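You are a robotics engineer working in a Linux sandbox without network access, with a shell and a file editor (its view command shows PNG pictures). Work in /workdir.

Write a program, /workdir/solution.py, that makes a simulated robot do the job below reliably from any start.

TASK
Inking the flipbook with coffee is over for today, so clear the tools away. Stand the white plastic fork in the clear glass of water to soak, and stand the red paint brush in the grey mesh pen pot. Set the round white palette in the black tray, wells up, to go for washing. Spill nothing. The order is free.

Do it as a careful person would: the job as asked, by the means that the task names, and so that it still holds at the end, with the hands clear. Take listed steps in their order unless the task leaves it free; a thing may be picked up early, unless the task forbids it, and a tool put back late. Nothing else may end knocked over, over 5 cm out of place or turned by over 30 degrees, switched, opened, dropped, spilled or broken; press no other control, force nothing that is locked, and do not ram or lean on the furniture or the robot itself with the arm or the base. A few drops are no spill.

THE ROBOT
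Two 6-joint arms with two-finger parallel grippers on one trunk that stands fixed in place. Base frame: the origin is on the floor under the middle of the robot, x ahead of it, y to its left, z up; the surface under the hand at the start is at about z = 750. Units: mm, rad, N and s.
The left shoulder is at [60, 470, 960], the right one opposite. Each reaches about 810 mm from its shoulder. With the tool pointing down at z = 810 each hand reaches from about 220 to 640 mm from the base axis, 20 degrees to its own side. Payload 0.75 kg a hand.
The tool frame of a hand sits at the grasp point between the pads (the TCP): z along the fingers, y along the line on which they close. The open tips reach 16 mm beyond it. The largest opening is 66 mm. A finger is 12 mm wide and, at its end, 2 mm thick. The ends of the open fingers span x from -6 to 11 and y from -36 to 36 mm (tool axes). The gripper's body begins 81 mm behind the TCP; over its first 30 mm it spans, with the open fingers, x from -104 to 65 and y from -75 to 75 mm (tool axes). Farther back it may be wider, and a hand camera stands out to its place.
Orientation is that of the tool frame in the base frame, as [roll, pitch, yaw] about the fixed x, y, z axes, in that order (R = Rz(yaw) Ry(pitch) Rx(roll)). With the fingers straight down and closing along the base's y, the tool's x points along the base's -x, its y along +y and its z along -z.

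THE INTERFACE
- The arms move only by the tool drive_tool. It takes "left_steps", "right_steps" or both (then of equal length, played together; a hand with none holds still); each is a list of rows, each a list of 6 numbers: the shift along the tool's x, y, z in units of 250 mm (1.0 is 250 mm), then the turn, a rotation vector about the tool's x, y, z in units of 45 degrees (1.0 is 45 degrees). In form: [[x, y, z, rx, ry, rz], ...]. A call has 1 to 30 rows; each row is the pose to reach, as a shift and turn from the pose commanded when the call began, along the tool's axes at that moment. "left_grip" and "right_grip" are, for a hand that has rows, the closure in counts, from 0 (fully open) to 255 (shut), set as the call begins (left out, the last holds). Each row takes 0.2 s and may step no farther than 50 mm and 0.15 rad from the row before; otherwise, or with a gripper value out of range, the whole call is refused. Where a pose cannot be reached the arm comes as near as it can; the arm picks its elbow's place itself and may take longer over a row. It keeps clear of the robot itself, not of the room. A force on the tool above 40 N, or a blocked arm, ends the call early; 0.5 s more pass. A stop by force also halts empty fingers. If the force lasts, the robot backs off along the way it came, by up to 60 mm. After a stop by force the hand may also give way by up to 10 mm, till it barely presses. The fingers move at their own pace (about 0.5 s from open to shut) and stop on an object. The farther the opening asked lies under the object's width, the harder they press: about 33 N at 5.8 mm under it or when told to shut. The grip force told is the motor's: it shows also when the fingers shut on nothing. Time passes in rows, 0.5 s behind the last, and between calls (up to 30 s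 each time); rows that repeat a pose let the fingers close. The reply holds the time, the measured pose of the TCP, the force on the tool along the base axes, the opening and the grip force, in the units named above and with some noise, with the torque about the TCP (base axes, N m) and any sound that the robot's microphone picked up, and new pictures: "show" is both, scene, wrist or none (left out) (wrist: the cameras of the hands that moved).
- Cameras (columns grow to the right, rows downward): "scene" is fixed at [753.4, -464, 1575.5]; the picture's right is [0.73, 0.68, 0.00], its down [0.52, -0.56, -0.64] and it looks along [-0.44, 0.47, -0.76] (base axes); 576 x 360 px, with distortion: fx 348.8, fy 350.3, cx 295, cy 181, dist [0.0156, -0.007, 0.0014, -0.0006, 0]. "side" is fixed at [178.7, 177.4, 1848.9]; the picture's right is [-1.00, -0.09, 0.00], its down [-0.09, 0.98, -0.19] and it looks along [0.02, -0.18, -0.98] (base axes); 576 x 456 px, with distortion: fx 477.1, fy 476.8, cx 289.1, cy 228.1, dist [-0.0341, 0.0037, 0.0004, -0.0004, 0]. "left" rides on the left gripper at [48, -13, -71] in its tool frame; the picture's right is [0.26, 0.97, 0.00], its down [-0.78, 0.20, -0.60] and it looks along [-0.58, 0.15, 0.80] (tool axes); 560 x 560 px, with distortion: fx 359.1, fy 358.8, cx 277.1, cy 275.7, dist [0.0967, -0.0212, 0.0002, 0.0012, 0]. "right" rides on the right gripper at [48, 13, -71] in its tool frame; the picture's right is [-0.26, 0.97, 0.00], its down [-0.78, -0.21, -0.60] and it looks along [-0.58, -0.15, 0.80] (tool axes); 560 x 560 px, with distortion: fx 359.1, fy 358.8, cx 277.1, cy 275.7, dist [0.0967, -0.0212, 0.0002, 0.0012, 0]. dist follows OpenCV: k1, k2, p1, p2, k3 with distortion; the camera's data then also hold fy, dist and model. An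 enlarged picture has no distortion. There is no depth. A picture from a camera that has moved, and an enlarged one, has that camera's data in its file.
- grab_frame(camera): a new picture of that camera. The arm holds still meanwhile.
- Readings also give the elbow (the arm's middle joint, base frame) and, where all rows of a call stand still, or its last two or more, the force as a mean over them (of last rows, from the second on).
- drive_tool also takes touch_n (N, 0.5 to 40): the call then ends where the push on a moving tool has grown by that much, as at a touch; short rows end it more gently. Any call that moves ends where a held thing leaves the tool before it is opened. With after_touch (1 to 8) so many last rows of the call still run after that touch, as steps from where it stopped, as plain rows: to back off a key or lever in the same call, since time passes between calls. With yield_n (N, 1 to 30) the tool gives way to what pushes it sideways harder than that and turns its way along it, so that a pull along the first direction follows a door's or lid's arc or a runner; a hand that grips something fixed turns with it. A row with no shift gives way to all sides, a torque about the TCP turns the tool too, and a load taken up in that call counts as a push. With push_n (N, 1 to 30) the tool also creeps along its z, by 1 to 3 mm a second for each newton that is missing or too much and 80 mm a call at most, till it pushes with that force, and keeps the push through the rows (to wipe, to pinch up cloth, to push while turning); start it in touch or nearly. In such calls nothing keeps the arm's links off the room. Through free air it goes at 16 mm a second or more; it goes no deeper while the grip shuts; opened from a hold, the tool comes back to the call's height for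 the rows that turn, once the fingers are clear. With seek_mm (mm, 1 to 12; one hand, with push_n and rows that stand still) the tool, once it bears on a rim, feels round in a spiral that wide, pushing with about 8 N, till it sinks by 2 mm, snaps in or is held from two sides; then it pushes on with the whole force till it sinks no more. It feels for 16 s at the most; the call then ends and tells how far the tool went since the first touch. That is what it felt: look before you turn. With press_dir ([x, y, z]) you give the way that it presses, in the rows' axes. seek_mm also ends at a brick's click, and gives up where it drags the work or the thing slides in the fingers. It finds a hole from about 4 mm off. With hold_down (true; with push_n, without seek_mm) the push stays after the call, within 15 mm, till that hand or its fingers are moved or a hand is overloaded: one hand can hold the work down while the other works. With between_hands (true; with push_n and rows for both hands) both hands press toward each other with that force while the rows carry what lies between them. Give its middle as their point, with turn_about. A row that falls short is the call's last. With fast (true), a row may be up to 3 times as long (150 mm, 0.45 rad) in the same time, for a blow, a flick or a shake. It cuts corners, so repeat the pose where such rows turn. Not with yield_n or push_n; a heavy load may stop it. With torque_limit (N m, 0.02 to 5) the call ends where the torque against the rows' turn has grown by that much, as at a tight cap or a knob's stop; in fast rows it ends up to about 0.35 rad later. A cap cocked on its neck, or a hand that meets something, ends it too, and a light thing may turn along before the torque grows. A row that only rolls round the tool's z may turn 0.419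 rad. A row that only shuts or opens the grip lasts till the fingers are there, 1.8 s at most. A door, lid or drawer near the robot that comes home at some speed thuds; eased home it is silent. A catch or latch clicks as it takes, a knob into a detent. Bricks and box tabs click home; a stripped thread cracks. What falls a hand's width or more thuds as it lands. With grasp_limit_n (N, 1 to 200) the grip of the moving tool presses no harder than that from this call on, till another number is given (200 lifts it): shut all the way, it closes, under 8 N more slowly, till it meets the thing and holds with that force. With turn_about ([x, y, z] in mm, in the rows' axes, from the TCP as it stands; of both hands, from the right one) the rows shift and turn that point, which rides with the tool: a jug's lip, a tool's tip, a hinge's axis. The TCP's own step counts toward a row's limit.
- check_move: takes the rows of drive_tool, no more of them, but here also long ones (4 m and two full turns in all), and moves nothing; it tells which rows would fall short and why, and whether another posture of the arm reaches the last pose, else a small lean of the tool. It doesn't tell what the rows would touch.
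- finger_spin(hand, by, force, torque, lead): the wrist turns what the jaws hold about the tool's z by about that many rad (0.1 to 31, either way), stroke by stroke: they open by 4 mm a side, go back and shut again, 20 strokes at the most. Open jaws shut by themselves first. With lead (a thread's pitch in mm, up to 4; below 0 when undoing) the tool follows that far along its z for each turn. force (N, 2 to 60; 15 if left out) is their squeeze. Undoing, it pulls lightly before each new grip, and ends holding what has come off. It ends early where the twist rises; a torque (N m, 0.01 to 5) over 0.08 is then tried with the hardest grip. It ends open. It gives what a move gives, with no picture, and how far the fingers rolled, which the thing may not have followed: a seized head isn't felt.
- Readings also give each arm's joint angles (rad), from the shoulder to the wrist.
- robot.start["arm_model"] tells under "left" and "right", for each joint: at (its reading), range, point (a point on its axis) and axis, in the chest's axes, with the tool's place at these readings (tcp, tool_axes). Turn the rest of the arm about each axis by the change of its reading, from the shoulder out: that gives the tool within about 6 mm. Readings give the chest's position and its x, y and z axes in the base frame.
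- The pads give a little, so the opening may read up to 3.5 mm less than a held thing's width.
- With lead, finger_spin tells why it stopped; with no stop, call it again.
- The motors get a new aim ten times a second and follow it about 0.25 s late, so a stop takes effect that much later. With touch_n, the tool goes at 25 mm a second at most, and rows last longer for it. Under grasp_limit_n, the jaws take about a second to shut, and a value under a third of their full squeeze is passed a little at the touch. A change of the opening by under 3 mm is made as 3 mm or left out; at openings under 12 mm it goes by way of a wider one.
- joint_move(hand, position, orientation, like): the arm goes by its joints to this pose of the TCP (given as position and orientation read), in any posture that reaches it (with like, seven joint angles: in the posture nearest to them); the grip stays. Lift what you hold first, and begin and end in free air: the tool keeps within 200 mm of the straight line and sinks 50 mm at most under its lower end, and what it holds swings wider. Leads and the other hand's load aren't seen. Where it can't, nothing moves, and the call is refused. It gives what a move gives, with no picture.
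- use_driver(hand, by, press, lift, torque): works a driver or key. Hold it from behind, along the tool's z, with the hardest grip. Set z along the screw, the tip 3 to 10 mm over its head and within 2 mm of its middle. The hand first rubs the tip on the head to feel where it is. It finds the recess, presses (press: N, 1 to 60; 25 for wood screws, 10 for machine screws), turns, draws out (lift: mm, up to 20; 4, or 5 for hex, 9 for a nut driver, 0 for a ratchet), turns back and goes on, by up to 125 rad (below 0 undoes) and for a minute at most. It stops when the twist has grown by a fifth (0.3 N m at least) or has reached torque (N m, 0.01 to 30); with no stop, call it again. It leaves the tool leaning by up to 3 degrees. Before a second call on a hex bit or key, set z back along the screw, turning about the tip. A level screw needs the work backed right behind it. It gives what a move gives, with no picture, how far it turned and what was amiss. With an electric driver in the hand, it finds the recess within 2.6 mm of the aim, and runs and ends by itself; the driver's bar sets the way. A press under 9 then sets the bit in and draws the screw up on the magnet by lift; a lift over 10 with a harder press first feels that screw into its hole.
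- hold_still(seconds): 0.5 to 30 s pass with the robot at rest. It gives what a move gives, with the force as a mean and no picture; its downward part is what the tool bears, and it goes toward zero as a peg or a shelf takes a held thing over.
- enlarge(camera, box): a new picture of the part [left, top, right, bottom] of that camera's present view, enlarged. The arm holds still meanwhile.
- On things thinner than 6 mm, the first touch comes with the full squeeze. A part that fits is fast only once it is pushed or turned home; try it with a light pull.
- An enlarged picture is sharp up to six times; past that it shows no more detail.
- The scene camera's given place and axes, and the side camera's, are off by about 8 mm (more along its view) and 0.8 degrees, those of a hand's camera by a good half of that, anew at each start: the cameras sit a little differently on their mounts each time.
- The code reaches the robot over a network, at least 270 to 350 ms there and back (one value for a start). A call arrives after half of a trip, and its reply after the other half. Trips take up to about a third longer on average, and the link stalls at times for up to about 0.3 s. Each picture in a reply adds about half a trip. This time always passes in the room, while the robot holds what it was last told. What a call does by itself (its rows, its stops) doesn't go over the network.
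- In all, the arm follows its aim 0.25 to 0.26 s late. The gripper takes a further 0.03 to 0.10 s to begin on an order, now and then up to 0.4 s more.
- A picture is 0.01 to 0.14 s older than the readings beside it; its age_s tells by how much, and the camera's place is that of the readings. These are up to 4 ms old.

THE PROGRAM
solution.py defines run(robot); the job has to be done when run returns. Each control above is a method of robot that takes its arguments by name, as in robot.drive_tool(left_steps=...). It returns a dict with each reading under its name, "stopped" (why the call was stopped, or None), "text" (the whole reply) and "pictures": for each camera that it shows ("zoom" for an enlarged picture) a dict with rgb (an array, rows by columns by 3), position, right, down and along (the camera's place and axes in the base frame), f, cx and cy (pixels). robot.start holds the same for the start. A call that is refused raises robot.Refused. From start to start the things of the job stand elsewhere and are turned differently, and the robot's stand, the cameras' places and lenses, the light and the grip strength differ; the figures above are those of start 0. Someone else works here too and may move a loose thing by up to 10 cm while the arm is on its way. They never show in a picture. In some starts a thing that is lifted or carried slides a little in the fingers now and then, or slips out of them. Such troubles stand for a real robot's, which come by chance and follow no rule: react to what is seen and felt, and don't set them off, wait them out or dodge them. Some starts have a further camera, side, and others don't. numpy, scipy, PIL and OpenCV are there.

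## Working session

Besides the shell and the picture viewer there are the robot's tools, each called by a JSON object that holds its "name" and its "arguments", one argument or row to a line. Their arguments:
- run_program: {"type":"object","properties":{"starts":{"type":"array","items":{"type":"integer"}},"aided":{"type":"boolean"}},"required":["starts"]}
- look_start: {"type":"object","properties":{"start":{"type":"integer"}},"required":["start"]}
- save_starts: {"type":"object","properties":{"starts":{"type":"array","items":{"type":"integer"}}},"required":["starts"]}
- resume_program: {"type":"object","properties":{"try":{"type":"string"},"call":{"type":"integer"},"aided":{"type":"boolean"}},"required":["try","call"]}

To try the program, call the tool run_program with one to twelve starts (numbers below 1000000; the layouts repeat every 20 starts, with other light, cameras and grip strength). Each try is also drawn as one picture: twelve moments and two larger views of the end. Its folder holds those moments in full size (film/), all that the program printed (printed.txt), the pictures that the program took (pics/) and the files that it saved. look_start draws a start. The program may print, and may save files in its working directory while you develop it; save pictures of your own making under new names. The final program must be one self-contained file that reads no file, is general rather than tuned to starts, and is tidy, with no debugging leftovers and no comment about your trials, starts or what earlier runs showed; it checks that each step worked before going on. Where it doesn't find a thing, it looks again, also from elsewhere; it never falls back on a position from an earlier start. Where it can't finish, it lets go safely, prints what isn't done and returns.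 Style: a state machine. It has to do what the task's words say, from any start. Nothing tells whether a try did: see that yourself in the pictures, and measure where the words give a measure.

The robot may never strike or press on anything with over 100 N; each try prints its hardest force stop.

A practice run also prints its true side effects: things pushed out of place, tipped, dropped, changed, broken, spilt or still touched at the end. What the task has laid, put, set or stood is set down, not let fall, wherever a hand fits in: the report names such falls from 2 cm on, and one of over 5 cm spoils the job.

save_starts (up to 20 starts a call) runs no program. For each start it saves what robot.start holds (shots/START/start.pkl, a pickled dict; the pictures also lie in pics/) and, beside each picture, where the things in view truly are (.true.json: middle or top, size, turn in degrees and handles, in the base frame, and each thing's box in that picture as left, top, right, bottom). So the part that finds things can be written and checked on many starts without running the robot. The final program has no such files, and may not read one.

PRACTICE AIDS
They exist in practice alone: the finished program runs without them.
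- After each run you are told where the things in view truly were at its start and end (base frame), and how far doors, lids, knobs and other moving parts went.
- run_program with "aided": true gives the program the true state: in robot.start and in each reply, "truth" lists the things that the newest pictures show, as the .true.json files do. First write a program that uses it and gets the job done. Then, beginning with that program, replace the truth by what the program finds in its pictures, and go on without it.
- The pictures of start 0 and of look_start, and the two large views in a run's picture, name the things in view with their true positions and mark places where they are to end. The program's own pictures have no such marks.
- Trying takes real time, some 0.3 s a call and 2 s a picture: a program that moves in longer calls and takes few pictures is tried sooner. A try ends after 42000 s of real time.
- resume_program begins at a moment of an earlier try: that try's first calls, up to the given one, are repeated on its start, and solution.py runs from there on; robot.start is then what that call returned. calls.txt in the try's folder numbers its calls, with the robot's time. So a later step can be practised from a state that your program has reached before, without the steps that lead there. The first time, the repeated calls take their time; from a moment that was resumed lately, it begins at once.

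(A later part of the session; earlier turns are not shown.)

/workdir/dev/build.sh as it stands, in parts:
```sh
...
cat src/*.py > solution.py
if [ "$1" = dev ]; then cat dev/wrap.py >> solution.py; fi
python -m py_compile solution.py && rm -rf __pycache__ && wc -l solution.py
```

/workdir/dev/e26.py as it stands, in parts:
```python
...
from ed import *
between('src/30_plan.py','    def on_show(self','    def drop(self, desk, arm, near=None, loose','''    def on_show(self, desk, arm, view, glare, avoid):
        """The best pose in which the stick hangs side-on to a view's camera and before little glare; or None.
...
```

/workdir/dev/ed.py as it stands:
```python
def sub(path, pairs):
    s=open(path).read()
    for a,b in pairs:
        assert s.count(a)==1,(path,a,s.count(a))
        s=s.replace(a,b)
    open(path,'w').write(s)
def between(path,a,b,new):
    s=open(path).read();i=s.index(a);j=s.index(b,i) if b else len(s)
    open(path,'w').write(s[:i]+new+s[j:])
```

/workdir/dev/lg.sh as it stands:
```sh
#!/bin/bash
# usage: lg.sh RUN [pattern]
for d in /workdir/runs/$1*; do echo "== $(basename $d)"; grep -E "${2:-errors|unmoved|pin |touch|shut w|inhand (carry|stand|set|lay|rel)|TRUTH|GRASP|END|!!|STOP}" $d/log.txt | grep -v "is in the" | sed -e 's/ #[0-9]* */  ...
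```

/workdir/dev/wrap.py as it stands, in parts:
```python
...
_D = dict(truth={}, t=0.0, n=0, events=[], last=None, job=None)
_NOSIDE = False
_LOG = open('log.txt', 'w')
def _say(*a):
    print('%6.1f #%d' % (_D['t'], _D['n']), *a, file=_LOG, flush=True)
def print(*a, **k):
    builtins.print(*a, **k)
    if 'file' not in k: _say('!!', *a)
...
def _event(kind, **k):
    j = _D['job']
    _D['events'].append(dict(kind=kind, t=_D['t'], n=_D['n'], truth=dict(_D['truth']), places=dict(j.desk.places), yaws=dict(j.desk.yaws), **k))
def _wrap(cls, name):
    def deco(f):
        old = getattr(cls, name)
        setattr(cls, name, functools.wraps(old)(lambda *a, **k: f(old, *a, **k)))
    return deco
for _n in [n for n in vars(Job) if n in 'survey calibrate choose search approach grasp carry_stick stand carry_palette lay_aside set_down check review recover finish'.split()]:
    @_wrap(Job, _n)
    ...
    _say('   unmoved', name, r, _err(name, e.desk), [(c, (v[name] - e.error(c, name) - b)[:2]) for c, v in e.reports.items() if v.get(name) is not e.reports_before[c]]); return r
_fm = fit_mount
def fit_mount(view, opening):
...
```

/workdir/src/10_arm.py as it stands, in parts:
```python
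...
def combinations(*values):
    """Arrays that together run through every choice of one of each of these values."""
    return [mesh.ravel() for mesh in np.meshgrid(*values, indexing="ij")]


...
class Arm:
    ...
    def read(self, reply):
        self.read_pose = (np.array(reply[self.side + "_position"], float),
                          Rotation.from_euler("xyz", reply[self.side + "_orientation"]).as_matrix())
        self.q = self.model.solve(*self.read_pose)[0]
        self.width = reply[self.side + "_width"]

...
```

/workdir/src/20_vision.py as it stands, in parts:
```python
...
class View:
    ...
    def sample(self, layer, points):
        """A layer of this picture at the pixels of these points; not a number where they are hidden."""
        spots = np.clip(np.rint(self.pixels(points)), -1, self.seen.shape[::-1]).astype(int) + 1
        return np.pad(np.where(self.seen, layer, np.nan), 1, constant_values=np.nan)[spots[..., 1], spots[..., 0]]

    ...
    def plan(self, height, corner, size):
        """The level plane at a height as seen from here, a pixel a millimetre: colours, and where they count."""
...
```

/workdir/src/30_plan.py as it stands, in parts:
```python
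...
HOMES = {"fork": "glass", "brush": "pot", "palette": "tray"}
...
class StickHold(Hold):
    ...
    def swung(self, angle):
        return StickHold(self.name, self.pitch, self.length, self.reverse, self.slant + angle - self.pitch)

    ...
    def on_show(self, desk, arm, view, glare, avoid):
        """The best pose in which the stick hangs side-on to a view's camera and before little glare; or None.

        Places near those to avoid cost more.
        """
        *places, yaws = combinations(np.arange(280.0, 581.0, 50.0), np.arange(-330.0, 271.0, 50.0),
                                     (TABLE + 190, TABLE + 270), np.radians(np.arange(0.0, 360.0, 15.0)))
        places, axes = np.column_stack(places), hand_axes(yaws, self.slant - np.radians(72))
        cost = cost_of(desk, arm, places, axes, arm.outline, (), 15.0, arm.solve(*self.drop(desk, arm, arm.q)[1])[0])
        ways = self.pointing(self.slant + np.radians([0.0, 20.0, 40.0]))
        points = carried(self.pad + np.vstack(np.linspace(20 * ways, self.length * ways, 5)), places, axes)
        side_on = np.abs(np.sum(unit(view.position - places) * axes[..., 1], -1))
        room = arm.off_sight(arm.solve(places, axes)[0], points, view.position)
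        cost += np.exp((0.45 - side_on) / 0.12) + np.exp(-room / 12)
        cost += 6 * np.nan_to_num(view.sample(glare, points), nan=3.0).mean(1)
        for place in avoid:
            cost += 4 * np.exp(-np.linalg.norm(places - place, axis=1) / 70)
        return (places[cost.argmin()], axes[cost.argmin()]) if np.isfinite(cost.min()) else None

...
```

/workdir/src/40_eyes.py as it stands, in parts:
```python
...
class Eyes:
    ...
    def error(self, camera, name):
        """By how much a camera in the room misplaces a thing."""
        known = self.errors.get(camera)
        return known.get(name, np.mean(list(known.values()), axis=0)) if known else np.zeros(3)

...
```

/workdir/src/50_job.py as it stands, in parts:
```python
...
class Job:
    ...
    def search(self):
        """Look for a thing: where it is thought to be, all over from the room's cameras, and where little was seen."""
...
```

View /workdir/dev/g.png

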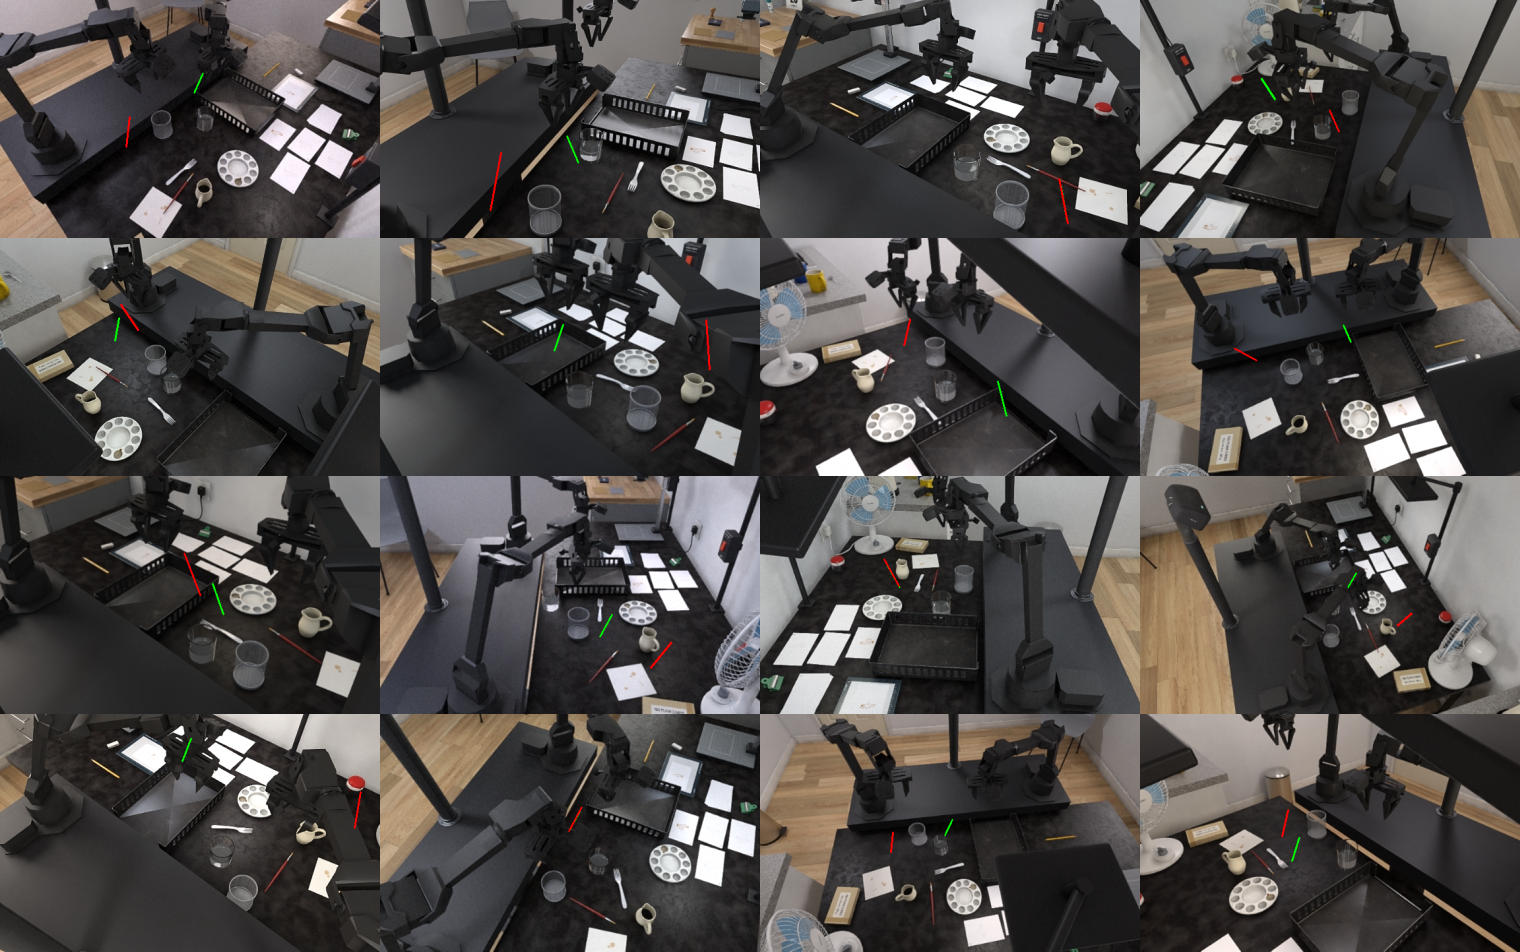

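```bash
cd /workdir && python - <<'EOF'
import sys; sys.path.insert(0,'dev')
from ed import *
sub('src/30_plan.py',[
('''combinations(np.arange(280.0, 581.0, 50.0), np.arange(-330.0, 271.0, 50.0),''','''combinations(np.arange(280.0, 481.0, 40.0), np.arange(-280.0, 241.0, 40.0),'''),
('''        cost += 6 * np.nan_to_num(view.sample(glare, points), nan=3.0).mean(1)
''','''        cost += 6 * np.nan_to_num(view.sample(glare, points), nan=3.0).mean(1)
        cost += np.linalg.norm(places - desk.places[HOMES[self.name]], axis=1) / 500
''')])
sub('dev/wrap.py',[
("search approach grasp carry_stick","search approach grasp gauge carry_stick"),
("""_fm = fit_mount""","""@_wrap(Eyes, 'swing')
def _(old, e, arm, hold):
    t0 = time.process_time(); r = old(e, arm, hold); t = _D['truth'].get(hold.name)
    _event('swing', name=hold.name, picture=_D['last']['pictures']['zoom'], place=arm.place, axes=arm.axes, hold=(hold.name, hold.pitch, hold.length, hold.reverse, hold.slant - hold.pitch), ok=r, error=e.error('scene', HOMES[hold.name]))
    _say('   swing', hold.name, r if r is None else round(np.degrees(r)), 'true', t and t['tilt'] - 72, 'slant %.0f' % np.degrees(hold.slant), 'at', arm.place, 'w', arm.width, 'cpu %.1f' % (time.process_time() - t0)); return r
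if _FAKE:
    @_wrap(Job, 'gauge')
    def _(old, j):
        j.plan = j.plan._replace(hold=j.plan.hold.swung(np.radians(-_FAKE))); j.plan.arm.load = (j.plan.hold.points,); return old(j)
_fm = fit_mount"""),
("_NOSIDE = False","_NOSIDE = False\n_FAKE = 25")])
EOF
sed -i 's/errors|unmoved|pin /swing|errors|unmoved|pin /' dev/lg.sh
dev/build.sh dev && python dev/sh1.py 4 5 8 14 16 19 24 33 | cut -c1-200
```

```text
1754 solution.py
 4 | fork r [ 480. -200. 1020.] yaw -90 side 0.84 room 31 glare 0.04 way 3.5 0.2s | brush r [ 320. -280.  940.] yaw -60 side 0.73 room 41 glare 0.00 way 0.5 0.1s
 5 | fork l [320.  80. 940.] yaw -165 side 0.83 room 40 glare 0.04 way 0.4 0.1s | brush r [280.  40. 940.] yaw -30 side 0.63 room 43 glare nan way 1.1 0.1s
 8 | fork l [400. 160. 940.] yaw 105 side 0.75 room 45 glare 0.01 way 1.5 0.1s | brush r [ 320. -280.  940.] yaw -45 side 0.68 room 26 glare 0.00 way 2.6 0.1s
14 | fork r [360.   0. 940.] yaw -60 side 0.80 room 34 glare 0.01 way 0.5 0.1s | brush r [360.   0. 940.] yaw -60 side 0.80 room 31 glare 0.01 way 3.0 0.1s
16 | fork r [ 440. -200.  940.] yaw 150 side 0.72 room 44 glare 0.00 way 0.8 0.2s | brush r [ 440. -200.  940.] yaw 165 side 0.77 room 41 glare 0.10 way 3.6 0.1s
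19 | fork r [480. 120. 940.] yaw -135 side 0.72 room 50 glare 0.00 way 1.6 0.1s | brush r [480. 120. 940.] yaw -105 side 0.41 room 42 glare 0.01 way 1.9 0.1s
24 | fork r [ 360.  -80. 1020.] yaw 165 side 0.62 room 28 glare 0.02 way 0.6 0.1s | brush r [ 360.  -80. 1020.] yaw 150 side 0.62 room 36 glare 0.01 way 2.8 0.1s
33 | fork l [ 360. -160.  940.] yaw 90 side 0.56 room 40 glare 0.02 way 1.1 0.1s | brush r [ 400. -200.  940.] yaw -75 side 0.60 room 36 glare 0.00 way 0.6 0.2s
```

{"name": "run_program", "arguments": {
  "starts": [24,8,5,38,33,19],
  "aided": true
}}

```text
start 24: the program ran to its end; ended at 692 s after 268 calls; force stops 0; side effects: none; picture: runs/025_start24/film.png
truly, at the start (base frame, mm): stained plastic fork middle [430.0, -126.0, 756.0], turned -90.0 degrees; rinsing glass middle [327.0, -38.0, 796.0], turned 36.0 degrees; paint palette middle [553.0, -57.0, 757.0], turned -77.0 degrees; card tray top [370.0, 210.0, 754.0], turned -90.0 degrees; paint brush middle [470.0, -263.0, 753.0], turned -90.0 degrees; pen pot middle [261.0, -216.0, 799.0], turned 118.0 degrees; card tray middle [370.0, 210.0, 782.0], turned -90.0 degrees; small coffee jug middle [560.0, -260.0, 790.0], turned -65.0 degrees; paper napkin middle [470.0, -400.0, 750.0], its own corners [[393.0, -350.0, 750.0], [420.0, -477.0, 750.0], [547.0, -450.0, 751.0], [520.0, -323.0, 751.0]], 100% lying open; finished card middle [606.0, 187.0, 750.0], its own corners [[557.0, 263.0, 750.0], [558.0, 111.0, 750.0], [655.0, 111.0, 750.0], [653.0, 264.0, 750.0]], 100% lying open
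truly, at the end (base frame, mm): stained plastic fork middle [342.0, -48.0, 820.0], turned -31.0 degrees; rinsing glass middle [327.0, -38.0, 796.0], turned 36.0 degrees; paint palette middle [318.0, 211.0, 761.0], turned -177.0 degrees; card tray top [370.0, 210.0, 754.0], turned -90.0 degrees; paint brush middle [279.0, -222.0, 831.0], turned 150.0 degrees; pen pot middle [261.0, -216.0, 799.0], turned 118.0 degrees; pencil middle [350.0, 562.0, 754.0], turned -90.0 degrees; paper napkin middle [470.0, -400.0, 750.0], its own corners [[393.0, -350.0, 750.0], [420.0, -477.0, 750.0], [547.0, -450.0, 751.0], [520.0, -323.0, 751.0]], 100% lying open; half-inked card middle [520.0, 450.0, 759.0], its own corners [[472.0, 526.0, 759.0], [472.0, 374.0, 759.0], [568.0, 374.0, 759.0], [568.0, 526.0, 759.0]], 100% lying open; light pad middle [525.0, 470.0, 754.0], turned -90.0 degrees; eraser middle [470.0, 640.0, 755.0], turned -20.0 degrees; card tray middle [370.0, 210.0, 783.0], turned -90.0 degrees; wrapped pack of cards middle [560.0, -540.0, 762.0], turned -10.0 degrees
truly, parts that move: light pad power key slides from 0 (shut) to 2 (open) mm: -0 at the start, -0 to -0 on the way, -0 at the end; desk fan vanes turns from 0 (shut) to 180 (open) degrees: 0 at the start, 0 to 0 on the way, 0 at the end; key lamp switch turns from -8 (shut) to 8 (open) degrees: 8 at the start, 8 to 8 on the way, 8 at the end; dial turns from 0 (shut) to 355 (open) degrees: 0 at the start, 0 to 0 on the way, 0 at the end; desk fan speed dial turns from 0 (shut) to 120 (open) degrees: 0 at the start, 0 to 0 on the way, 0 at the end
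The fork is in the glass.
The brush is in the pot.
The palette is in the tray.

start 8: the program ran to its end; ended at 621 s after 228 calls; force stops 0; side effects: pen pot tipped; pen pot was pushed out of place; picture: runs/025_start8/film.png
truly, at the start (base frame, mm): stained plastic fork middle [446.0, 8.0, 756.0], turned 101.0 degrees; rinsing glass middle [295.0, 30.0, 796.0], turned -130.0 degrees; paint palette middle [579.0, 25.0, 757.0], turned 99.0 degrees; card tray top [370.0, 260.0, 754.0], turned -90.0 degrees; paint brush middle [393.0, -239.0, 753.0], turned 172.0 degrees; pen pot middle [371.0, -146.0, 799.0], turned 107.0 degrees; card tray middle [370.0, 260.0, 782.0], turned -90.0 degrees; small coffee jug middle [560.0, -210.0, 790.0], turned -65.0 degrees
truly, at the end (base frame, mm): stained plastic fork middle [281.0, 19.0, 820.0], turned -142.0 degrees; rinsing glass middle [295.0, 30.0, 796.0], turned -130.0 degrees; paint palette middle [420.0, 246.0, 761.0], turned 79.0 degrees; card tray top [370.0, 260.0, 754.0], turned -90.0 degrees; paint brush middle [355.0, -62.0, 753.0], turned -79.0 degrees; pen pot middle [334.0, -220.0, 790.0], turned 152.0 degrees; pencil middle [350.0, 612.0, 754.0], turned -90.0 degrees; card tray middle [370.0, 260.0, 783.0], turned -90.0 degrees; paper napkin middle [470.0, -350.0, 750.0], its own corners [[393.0, -300.0, 750.0], [420.0, -427.0, 750.0], [547.0, -400.0, 751.0], [520.0, -273.0, 751.0]], 100% lying open; half-inked card middle [520.0, 500.0, 759.0], its own corners [[472.0, 576.0, 759.0], [472.0, 424.0, 759.0], [568.0, 424.0, 759.0], [568.0, 576.0, 759.0]], 100% lying open; light pad middle [525.0, 520.0, 754.0], turned -90.0 degrees; wrapped pack of cards middle [560.0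, -490.0, 762.0], turned -10.0 degrees; eraser middle [470.0, 690.0, 755.0], turned -20.0 degrees
truly, parts that move: light pad power key slides from 0 (shut) to 2 (open) mm: -0 at the start, -0 to -0 on the way, -0 at the end; desk fan vanes turns from 0 (shut) to 180 (open) degrees: 0 at the start, 0 to 0 on the way, 0 at the end; key lamp switch turns from -8 (shut) to 8 (open) degrees: 8 at the start, 8 to 8 on the way, 8 at the end; dial turns from 0 (shut) to 355 (open) degrees: 0 at the start, 0 to 0 on the way, 0 at the end; desk fan speed dial turns from 0 (shut) to 120 (open) degrees: 0 at the start, 0 to 0 on the way, 0 at the end
The fork is in the glass.
The brush is in the pot.
The palette is in the tray.

start 5: the program ran to its end; ended at 824 s after 283 calls; force stops 0; side effects: none; picture: runs/025_start5/film.png
truly, at the start (base frame, mm): stained plastic fork middle [480.0, 187.0, 756.0], turned 110.0 degrees; rinsing glass middle [341.0, 173.0, 796.0], turned -121.0 degrees; paint palette middle [624.0, 172.0, 757.0], turned 82.0 degrees; card tray top [420.0, 410.0, 754.0], turned -90.0 degrees; paint brush middle [491.0, -110.0, 754.0], turned -63.0 degrees; pen pot middle [259.0, -32.0, 799.0], turned 171.0 degrees; small coffee jug middle [610.0, -60.0, 790.0], turned -65.0 degrees; card tray middle [420.0, 410.0, 782.0], turned -90.0 degrees; paper napkin middle [520.0, -200.0, 750.0], its own corners [[443.0, -150.0, 750.0], [470.0, -277.0, 750.0], [597.0, -250.0, 751.0], [570.0, -123.0, 751.0]], 100% lying open
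truly, at the end (base frame, mm): stained plastic fork middle [355.0, 184.0, 820.0], turned 40.0 degrees; rinsing glass middle [341.0, 173.0, 796.0], turned -121.0 degrees; paint palette middle [469.0, 406.0, 761.0], turned 154.0 degrees; card tray top [420.0, 410.0, 754.0], turned -90.0 degrees; paint brush middle [247.0, -2.0, 830.0], turned -64.0 degrees; pen pot middle [250.0, -21.0, 799.0], turned -175.0 degrees; card tray middle [420.0, 410.0, 783.0], turned -90.0 degrees; mug middle [570.0, -700.0, 957.0], turned 110.0 degrees
truly, parts that move: desk fan vanes turns from 0 (shut) to 180 (open) degrees: 0 at the start, 0 to 0 on the way, 0 at the end; desk fan speed dial turns from 0 (shut) to 120 (open) degrees: 0 at the start, 0 to 0 on the way, 0 at the end; dial turns from 0 (shut) to 355 (open) degrees: 0 at the start, 0 to 0 on the way, 0 at the end; key lamp switch turns from -8 (shut) to 8 (open) degrees: 8 at the start, 8 to 8 on the way, 8 at the end; light pad power key slides from 0 (shut) to 2 (open) mm: -0 at the start, -0 to -0 on the way, -0 at the end
In 'approach': the palette is not under the hand.
The fork is in the glass.
The brush is in the pot.
The palette is in the tray.

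start 38: the program ran to its end; ended at 744 s after 296 calls; force stops 0; side effects: none; picture: runs/025_start38/film.png
truly, at the start (base frame, mm): stained plastic fork middle [495.0, 27.0, 756.0], turned -58.0 degrees; rinsing glass middle [390.0, 72.0, 796.0], turned -92.0 degrees; paint palette middle [640.0, 195.0, 757.0], turned -90.0 degrees; card tray top [420.0, 410.0, 754.0], turned -90.0 degrees; paint brush middle [431.0, -93.0, 753.0], turned 174.0 degrees; pen pot middle [279.0, -82.0, 799.0], turned 170.0 degrees; card tray middle [420.0, 410.0, 782.0], turned -90.0 degrees; paper napkin middle [520.0, -200.0, 750.0], its own corners [[443.0, -150.0, 750.0], [470.0, -277.0, 750.0], [597.0, -250.0, 751.0], [570.0, -123.0, 751.0]], 100% lying open; small coffee jug middle [610.0, -60.0, 790.0], turned -65.0 degrees; finished card middle [656.0, 387.0, 750.0], its own corners [[607.0, 463.0, 750.0], [608.0, 311.0, 750.0], [705.0, 311.0, 750.0], [703.0, 464.0, 750.0]], 100% lying open
truly, at the end (base frame, mm): stained plastic fork middle [407.0, 67.0, 820.0], turned -8.0 degrees; rinsing glass middle [390.0, 72.0, 796.0], turned -92.0 degrees; paint palette middle [471.0, 408.0, 761.0], turned -116.0 degrees; card tray top [420.0, 412.0, 754.0], turned -90.0 degrees; paint brush middle [265.0, -70.0, 830.0], turned -40.0 degrees; pen pot middle [279.0, -82.0, 799.0], turned 171.0 degrees; card tray middle [420.0, 412.0, 782.0], turned -90.0 degrees; mug middle [570.0, -700.0, 957.0], turned 110.0 degrees
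truly, parts that move: desk fan vanes turns from 0 (shut) to 180 (open) degrees: 0 at the start, 0 to 0 on the way, 0 at the end; desk fan speed dial turns from 0 (shut) to 120 (open) degrees: 0 at the start, 0 to 0 on the way, 0 at the end; dial turns from 0 (shut) to 355 (open) degrees: 0 at the start, 0 to 0 on the way, 0 at the end; light pad power key slides from 0 (shut) to 2 (open) mm: -0 at the start, -0 to -0 on the way, -0 at the end
In 'carry_palette': the left arm stopped: stopped in row 5 (left hand): the held thing left the tool; the commanded pose is now the measured one.
The fork is in the glass.
The brush is in the pot.
The palette is in the tray.

start 33: the program ran to its end; ended at 1059 s after 424 calls; force stops 0; side effects: none; picture: runs/025_start33/film.png
truly, at the start (base frame, mm): stained plastic fork middle [431.0, -28.0, 756.0], turned 121.0 degrees; rinsing glass middle [302.0, -68.0, 796.0], turned 163.0 degrees; paint palette middle [597.0, -33.0, 757.0], turned -92.0 degrees; card tray top [370.0, 210.0, 754.0], turned -90.0 degrees; paint brush middle [389.0, -246.0, 753.0], turned 180.0 degrees; pen pot middle [225.0, -198.0, 799.0], turned -16.0 degrees; small coffee jug middle [560.0, -260.0, 790.0], turned -65.0 degrees; card tray middle [370.0, 210.0, 782.0], turned -90.0 degrees; paper napkin middle [470.0, -400.0, 750.0], its own corners [[393.0, -350.0, 750.0], [420.0, -477.0, 750.0], [547.0, -450.0, 751.0], [520.0, -323.0, 751.0]], 100% lying open
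truly, at the end (base frame, mm): stained plastic fork middle [289.0, -59.0, 822.0], turned 145.0 degrees; rinsing glass middle [302.0, -68.0, 796.0], turned 163.0 degrees; paint palette middle [417.0, 213.0, 761.0], turned -28.0 degrees; card tray top [370.0, 210.0, 754.0], turned -90.0 degrees; paint brush middle [213.0, -183.0, 830.0], turned -42.0 degrees; pen pot middle [226.0, -198.0, 799.0], turned -16.0 degrees; pencil middle [350.0, 562.0, 754.0], turned -90.0 degrees; paper napkin middle [470.0, -400.0, 750.0], its own corners [[393.0, -350.0, 750.0], [420.0, -477.0, 750.0], [547.0, -450.0, 751.0], [520.0, -323.0, 751.0]], 100% lying open; half-inked card middle [520.0, 450.0, 759.0], its own corners [[472.0, 526.0, 759.0], [472.0, 374.0, 759.0], [568.0, 374.0, 759.0], [568.0, 526.0, 759.0]], 100% lying open; light pad middle [525.0, 470.0, 754.0], turned -90.0 degrees; eraser middle [470.0, 640.0, 755.0], turned -20.0 degrees; card tray middle [370.0, 210.0, 783.0], turned -90.0 degrees; wrapped pack of cards middle [560.0, -540.0, 762.0], turned -10.0 degrees
truly, parts that move: light pad power key slides from 0 (shut) to 2 (open) mm: -0 at the start, -0 to -0 on the way, -0 at the end; desk fan vanes turns from 0 (shut) to 180 (open) degrees: 0 at the start, 0 to 0 on the way, 0 at the end; dial turns from 0 (shut) to 355 (open) degrees: 0 at the start, 0 to 0 on the way, 0 at the end; desk fan speed dial turns from 0 (shut) to 120 (open) degrees: 0 at the start, 0 to 0 on the way, 0 at the end
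In 'approach': the brush is not under the hand.
In 'stand': the glass is not under the hand.
In 'lay_aside': the left arm stopped: stopped in row 6 (left hand): the held thing left the tool; the commanded pose is now the measured one.
In 'carry_stick': found no way into the glass.
In 'grasp': the right arm stopped: stopped in row 7 (right hand): the held thing left the tool; the commanded pose is now the measured one.
The fork is in the glass.
The brush is in the pot.
The palette is in the tray.

start 19: the program ran to its end; ended at 641 s after 234 calls; force stops 0; side effects: none; picture: runs/025_start19/film.png
truly, at the start (base frame, mm): stained plastic fork middle [468.0, -147.0, 756.0], turned -93.0 degrees; rinsing glass middle [345.0, 64.0, 796.0], turned 85.0 degrees; paint palette middle [590.0, 45.0, 757.0], turned -90.0 degrees; card tray top [370.0, 260.0, 754.0], turned -90.0 degrees; paint brush middle [400.0, -183.0, 753.0], turned -91.0 degrees; pen pot middle [265.0, -127.0, 799.0], turned -83.0 degrees; small coffee jug middle [560.0, -210.0, 790.0], turned -65.0 degrees; paper napkin middle [470.0, -350.0, 750.0], its own corners [[393.0, -300.0, 750.0], [420.0, -427.0, 750.0], [547.0, -400.0, 751.0], [520.0, -273.0, 751.0]], 100% lying open; card tray middle [370.0, 260.0, 782.0], turned -90.0 degrees; wrapped pack of cards middle [560.0, -490.0, 762.0], turned -10.0 degrees
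truly, at the end (base frame, mm): stained plastic fork middle [345.0, 82.0, 820.0], turned 98.0 degrees; rinsing glass middle [345.0, 64.0, 796.0], turned 85.0 degrees; paint palette middle [344.0, 262.0, 761.0], turned 66.0 degrees; card tray top [370.0, 260.0, 754.0], turned -90.0 degrees; paint brush middle [253.0, -112.0, 830.0], turned -57.0 degrees; pen pot middle [265.0, -127.0, 799.0], turned -83.0 degrees; pencil middle [350.0, 612.0, 754.0], turned -90.0 degrees; card tray middle [370.0, 260.0, 782.0], turned -90.0 degrees; paper napkin middle [470.0, -350.0, 750.0], its own corners [[393.0, -300.0, 750.0], [420.0, -427.0, 750.0], [547.0, -400.0, 751.0], [520.0, -273.0, 751.0]], 100% lying open; half-inked card middle [520.0, 500.0, 759.0], its own corners [[472.0, 576.0, 759.0], [472.0, 424.0, 759.0], [568.0, 424.0, 759.0], [568.0, 576.0, 759.0]], 100% lying open; light pad middle [525.0, 520.0, 754.0], turned -90.0 degrees; wrapped pack of cards middle [560.0, -490.0, 762.0], turned -10.0 degrees; eraser middle [470.0, 690.0, 755.0], turned -20.0 degrees
truly, parts that move: light pad power key slides from 0 (shut) to 2 (open) mm: -0 at the start, -0 to -0 on the way, -0 at the end; desk fan vanes turns from 0 (shut) to 180 (open) degrees: 0 at the start, 0 to 0 on the way, 0 at the end; desk fan speed dial turns from 0 (shut) to 120 (open) degrees: 0 at the start, 0 to 0 on the way, 0 at the end; dial turns from 0 (shut) to 355 (open) degrees: 0 at the start, 0 to 0 on the way, 0 at the end
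The fork is in the glass.
The brush is in the pot.
The palette is in the tray.
```

```bash
cd /workdir && dev/lg.sh 025 "swing|inhand (stand|rel)|TRUTH|!! In|STOP|BUG" 140
```

```text
== 025_start19
 420.1 swing brush 27 true 26 slant -13 at [477.9 122.2 938. ] w 5.8 cpu 0.1
 434.8 swing brush -1 true 1 slant 14 at [ 436.3 -201.5 1029.7] w 5.8 cpu 0.1
 443.2 inhand stand brush [ 4.6 1.9 -0. ] tilt 71 model 72 yaw -61.0 
 458.9 inhand release brush [ 4.7 1.8 -0.5] tilt 72 model 72 yaw -61.0 
 523.2 swing fork 21 true 19 slant -5 at [481.8 119.1 937.1] w 11.2 cpu 0.1
 538.5 swing fork None true 1 slant 16 at [ 437.4 -201.8 1030.7] w 11.2 cpu 0.1
 552.9 swing fork -1 true -1 slant 16 at [479.5 122.4 934.1] w 11.2 cpu 0.1
 566.5 inhand stand fork [ 6.4 -2.8 0.3] tilt 71 model 72 yaw 99.0 
 582.1 inhand release fork [ 5.6 -3.6 -0. ] tilt 71 model 73 yaw 99.0 
== 025_start24
 355.5 swing brush 26 true 27 slant -5 at [ 359. -78.3 1026.2] w 5.8 cpu 0.1
 366.0 swing brush 0 true 0 slant 21 at [ 278.7 -243.8 1019.9] w 5.8 cpu 0.1
 372.5 inhand stand brush [ 2.6 3.9 -0.3] tilt 72 model 72 yaw 147.0 
 389.1 inhand release brush [ 3.2 3.5 -0. ] tilt 72 model 72 yaw 147.0 
 448.2 swing fork 27 true 25 slant -13 at [ 358.7 -120.4 1024.2] w 11.3 cpu 0.1
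 457.3 swing fork -1 true -2 slant 14 at [282.2 39.6 941.5] w 11.3 cpu 0.1
 463.9 inhand stand fork [-1. 5.1 -0.9] tilt 70 model 72 yaw -29.0 
 480.5 inhand release fork [-1.2 4.6 0.2] tilt 70 model 72 yaw -28.0 
== 025_start33
 301.7 TRUTH brush [389.0, -246.0, 753.0] @300 -> [442.0, -215.0, 753.0] yaw -179.0 tilt 1
 301.7 TRUTH brush [442.0, -215.0, 753.0] @302 -> [454.0, -207.0, 753.0] yaw -179.0 tilt 1
 301.7 !! In 'approach': the brush is not under the hand.
 421.0 swing fork 26 true 25 slant -13 at [ 360.2 -161. 1021.2] w 11.2 cpu 0.1
 433.2 swing fork 2 true 2 slant 13 at [477.8 237.8 944.3] w 11.2 cpu 0.1
 444.0 inhand stand fork [ 7. 4.8 -0.3] tilt 73 model 72 yaw -108.0 
 453.9 !! In 'stand': the glass is not under the hand.
 463.2 STOP stopped in row 6 (left hand): the held thing left the tool None [411.1, -19.8, 840.9] [-10.5 15. -1.8] w 0.0
 463.2 !! In 'lay_aside': the left arm stopped: stopped in row 6 (left hand): the held thing left the tool.
 463.2 inhand release fork [ -7.4 -55.3 -69.8] tilt 126 model 0 yaw 114.0 
 594.3 swing brush 26 true 26 slant -29 at [ 319.8 -200.2 941.2] w 5.6 cpu 0.1
 604.4 swing brush 0 true 0 slant -3 at [443.3 -2.8 936.4] w 5.6 cpu 0.1
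 617.1 inhand stand brush [ 6.1 2.5 -4.1] tilt 73 model 72 yaw -40.0 
 632.4 inhand release brush [ 6.5 2.5 -3.9] tilt 72 model 72 yaw -42.0 
 692.7 swing fork 22 true 25 slant -37 at [ 361. -39.5 1022.2] w 2.3 cpu 0.1
 692.7 !! In 'carry_stick': found no way into the glass.
 719.2 inhand release fork [ 7.2 13.8 -13.7] tilt 90 model 25 yaw -78.0 
 763.3 STOP stopped in row 7 (right hand): the held thing left the tool None [419.8, -138.6, 795.3] [5.7 3.7 0.5] w 0.0
 763.3 !! In 'grasp': the right arm stopped: stopped in row 7 (right hand): the held thing left the tool.
 763.3 inhand release fork [ 7. 0.9 -25.7] tilt 175 model 0 yaw -76.0 
 821.9 swing fork 17 true 16 slant -13 at [ 398.5 -201. 1022.1] w 11.0 cpu 0.1
 830.9 swing fork 0 true 33 slant 4 at [441.7 0.5 937.6] w 11.0 cpu 0.1
 839.3 inhand stand fork [3.3 7.7 1.4] tilt 105 model 72 yaw 137.0 
 855.9 inhand release fork [3.2 7.8 1.3] tilt 106 model 72 yaw 138.0 
 985.1 TRUTH palette [442.0, -17.0, 757.0] @983 -> [440.0, -11.0, 758.0] yaw -19.0 tilt 1
== 025_start38
 288.0 STOP stopped in row 5 (left hand): the held thing left the tool None [589.4, 170.8, 865.3] [ 3.1 -1.7 0.7] w 0.0
 288.0 !! In 'carry_palette': the left arm stopped: stopped in row 5 (left hand): the held thing left the tool.
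 456.9 swing brush 25 true 26 slant -21 at [ 281.3 118.9 1014.2] w 5.9 cpu 0.1
 462.6 swing brush 0 true 2 slant 4 at [ 439. 80.7 1029. ] w 5.9 cpu 0.1
 482.0 inhand stand brush [-0.6 -3.5 -4.4] tilt 74 model 72 yaw -37.0 
 501.2 inhand release brush [-0.9 -4.3 -4.5] tilt 73 model 72 yaw -40.0 
 595.1 inhand release fork [-0.5 -2.8 1.1] tilt 0 model 0 yaw 30.0 
 665.8 swing fork 19 true 20 slant -13 at [400.8 161.5 940.9] w 11.2 cpu 0.1
 672.2 swing fork 3 true 2 slant 6 at [ 277. 117.7 1017.5] w 11.2 cpu 0.1
 678.0 inhand stand fork [-4.4 -4.3 -2.7] tilt 73 model 72 yaw -4.0 
 693.5 inhand release fork [-4.2 -4.8 -1.5] tilt 73 model 72 yaw -3.0 
== 025_start5
 282.3 TRUTH palette [624.0, 172.0, 757.0] @280 -> [628.0, 112.0, 757.0] yaw 83.0 tilt 0
 283.5 !! In 'approach': the palette is not under the hand.
 608.3 swing fork 32 true 30 slant -21 at [ 399.7 240.5 1021.8] w 10.9 cpu 0.1
 615.9 swing fork 1 true -2 slant 11 at [320.4 81.6 942.2] w 10.9 cpu 0.1
 621.9 inhand stand fork [ 1.3 -3.3 3.7] tilt 70 model 72 yaw 42.0 
 637.5 inhand release fork [ 0.3 -4.4 4. ] tilt 70 model 72 yaw 41.0 
 710.5 swing brush None true 25 slant -21 at [320.3 -79.8 943.8] w 5.7 cpu 0.1
 716.1 TRUTH pot [259.0, -32.0, 799.0] @710 -> [250.0, -20.0, 799.0] yaw -175.0 tilt 0
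 716.1 swing brush 21 true 24 slant -21 at [ 281.4 39.2 1019.4] w 5.7 cpu 0.1
 742.3 swing brush 3 true 4 slant 0 at [279.5 202.5 950.4] w 5.7 cpu 0.1
 767.0 inhand stand brush [-0.8 2.4 -8. ] tilt 75 model 72 yaw -54.0 
 781.4 inhand release brush [ 0.7 1.4 -8.3] tilt 74 model 72 yaw -53.0 
== 025_start8
 376.2 TRUTH pot [371.0, -146.0, 799.0] @369 -> [390.0, -146.0, 799.0] yaw 115.0 tilt 0
 383.1 TRUTH pot [390.0, -146.0, 799.0] @376 -> [350.0, -230.0, 790.0] yaw 164.0 tilt 90
 384.3 swing brush 3 true 5 slant -13 at [ 317.5 -278.7 942.9] w 6.1 cpu 0.1
 392.8 inhand stand brush [-2. 2.9 -3. ] tilt 69 model 65 yaw -79.0 
 397.6 TRUTH pot [350.0, -230.0, 790.0] @393 -> [341.0, -225.0, 790.0] yaw 158.0 tilt 90
 409.8 inhand release brush [-1.3 3.1 -2.9] tilt 69 model 65 yaw -79.0 
 534.4 swing fork 27 true 25 slant -13 at [ 481.4 -160.1 1021.4] w 11.5 cpu 0.1
 548.2 swing fork -3 true -1 slant 14 at [280.2 238.3 938.3] w 11.5 cpu 0.1
 556.9 inhand stand fork [2.8 1. 0.5] tilt 71 model 72 yaw -141.0 
 573.9 inhand release fork [3.3 1.2 2.4] tilt 70 model 73 yaw -140.0 
```

```bash
cd /workdir && sed -n '/^ 384.3/,/^ 460/p' runs/025_start8/log.txt | cut -c1-170 | head -16; grep -A4 "REVIEW" runs/025_start8/log.txt | cut -c1-170; echo; sed -n '/^ 433.2/,/^ 520/p' runs/025_start33/log.txt | cut -c1-170 | head -16; echo; python - <<'EOF'
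import glob,re
n=m=0
for f in sorted(glob.glob('runs/02*/log.txt')):
    L=open(f).read().split('\n')
    for a,b in zip(L,L[1:]):
        k=re.search(r'standing (\w+) \[',b)
        if k:
            n+=1; c={'fork':'gla','brush':'pot'}[k[1]]
            if not re.search(c+r'\([^)]*\)\*',a): m+=1; print(f[5:-8],a[:100],'|',b[14:100])
print(n,m)
print(sum('unmoved' in l and 'False' in l for f in glob.glob('runs/02*/log.txt') for l in open(f)),sum('unmoved' in l for f in glob.glob('runs/02*/log.txt') for l in open(f)))
EOF
grep -H "unmoved.*False" runs/02*/log.txt | cut -c1-170
```

```text
 384.3 #129    swing brush 3 true 5 slant -13 at [ 317.5 -278.7  942.9] w 6.1 cpu 0.1
 384.3 #129    inhand carry_stick brush true-model [-4.3  2.9 -3.3] tilt 77 model 72 yaw -58.0 age 0
 384.3 #129 CARRY_STICK w 6.1
 392.8 #134    unmoved pot True pot(22,84) []
 392.8 #134    inhand stand brush true-model [-2.   2.9 -3. ] tilt 69 model 65 yaw -79.0 age 0
 392.8 #134 STAND w 6.1
 397.6 #135    TRUTH pot [350.0, -230.0, 790.0] @393 -> [341.0, -225.0, 790.0] yaw 158.0 tilt 90
 397.6 #137    unmoved pot True pot(31,79) []
 408.4 #144    touch dz None xy [1.2 0.2] F [3.4 0.  5.3]
 409.8 #145    inhand release brush true-model [-1.3  3.1 -2.9] tilt 69 model 65 yaw -79.0 age 0
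 414.2 #147 CHECK 
 424.8 #151    see ri jug(-5,14)* unsure pot cpu 2.2
 424.8 #151    standing brush [ 369.2 -114.5  834.9] ([355.0, -62.0, 753.0], 1)
 424.8 #151 SEARCH pot
 430.2 #153    see ri jug(-4,13)* unsure pot cpu 2.0
 430.2 #153 SEARCH pot
 584.0 #220 REVIEW 
 591.2 #222    see le pal(2,1)* unsure pot cpu 1.3
 591.2 #222 REVIEW 
 609.3 #226    see ri jug(-5,14)* gla(1,3)* unsure pot cpu 0.7
 609.3 #226    standing brush [ 361.1 -120.3  837.2] ([355.0, -62.0, 753.0], 1)
 609.3 #226 FINISH 
 621.0 #228 !! The fork is in the glass.

 433.2 #137    swing fork 2 true 2 slant 13 at [477.8 237.8 944.3] w 11.2 cpu 0.1
 433.2 #137    inhand carry_stick fork true-model [ 2.8  5.9 -0.5] tilt 74 model 73 yaw -68.0 age 0
 433.2 #137 CARRY_STICK w 11.2
 444.0 #143    unmoved glass True gla(-7,-3) [('scene', array([0., 0.])), ('side', array([ 1., -1.]))]
 444.0 #143    inhand stand fork true-model [ 7.   4.8 -0.3] tilt 73 model 72 yaw -108.0 age 0
 444.0 #143 STAND w 11.2
 449.0 #147    unmoved glass False gla(-27,-13) [('scene', array([-20., -10.]))]
 453.9 #148 !! In 'stand': the glass is not under the hand.
 453.9 #148 RECOVER 
 453.9 #148    inhand lay_aside fork true-model [7.5 3.6 0.3] tilt 72 model 72 yaw -106.0 age 0
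 453.9 #148 LAY_ASIDE w 11.2
 463.2 #150    STOP stopped in row 6 (left hand): the held thing left the tool; the commanded pose is now the measured one None [411.1, -19.8, 840.9] [-10.5  15.   -1.8] 
 463.2 #150 !! In 'lay_aside': the left arm stopped: stopped in row 6 (left hand): the held thing left the tool; the commanded pose is now the measured one.
 463.2 #150 RECOVER 
 463.2 #150    inhand release fork true-model [ -7.4 -55.3 -69.8] tilt 126 model 0 yaw 114.0 age 0
 465.0 #151 SEARCH glass

025_start8  424.8 #151    see ri jug(-5,14)* unsure pot cpu 2.2 |  standing brush [ 369.2 -114.5  834.9] ([355.0, -62.0, 753.0], 1)
025_start8  609.3 #226    see ri jug(-5,14)* gla(1,3)* unsure pot cpu 0.7 |  standing brush [ 361.1 -120.3  837.2] ([355.0, -62.0, 753.0], 1)
164 2
5 259
runs/022_start65/log.txt: 301.9 #92    unmoved tray False tra(3,-23) [('scene', array([  3., -25.]))]
runs/022_start74/log.txt: 660.0 #183    unmoved tray False tra(3,-39) [('scene', array([  4., -40.]))]
runs/022_start74/log.txt: 765.1 #224    unmoved tray False tra(4,-39) [('scene', array([  4., -40.]))]
runs/022_start74/log.txt: 867.6 #265    unmoved tray False tra(4,-38) [('scene', array([  4., -38.]))]
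runs/025_start33/log.txt: 449.0 #147    unmoved glass False gla(-27,-13) [('scene', array([-20., -10.]))]
```

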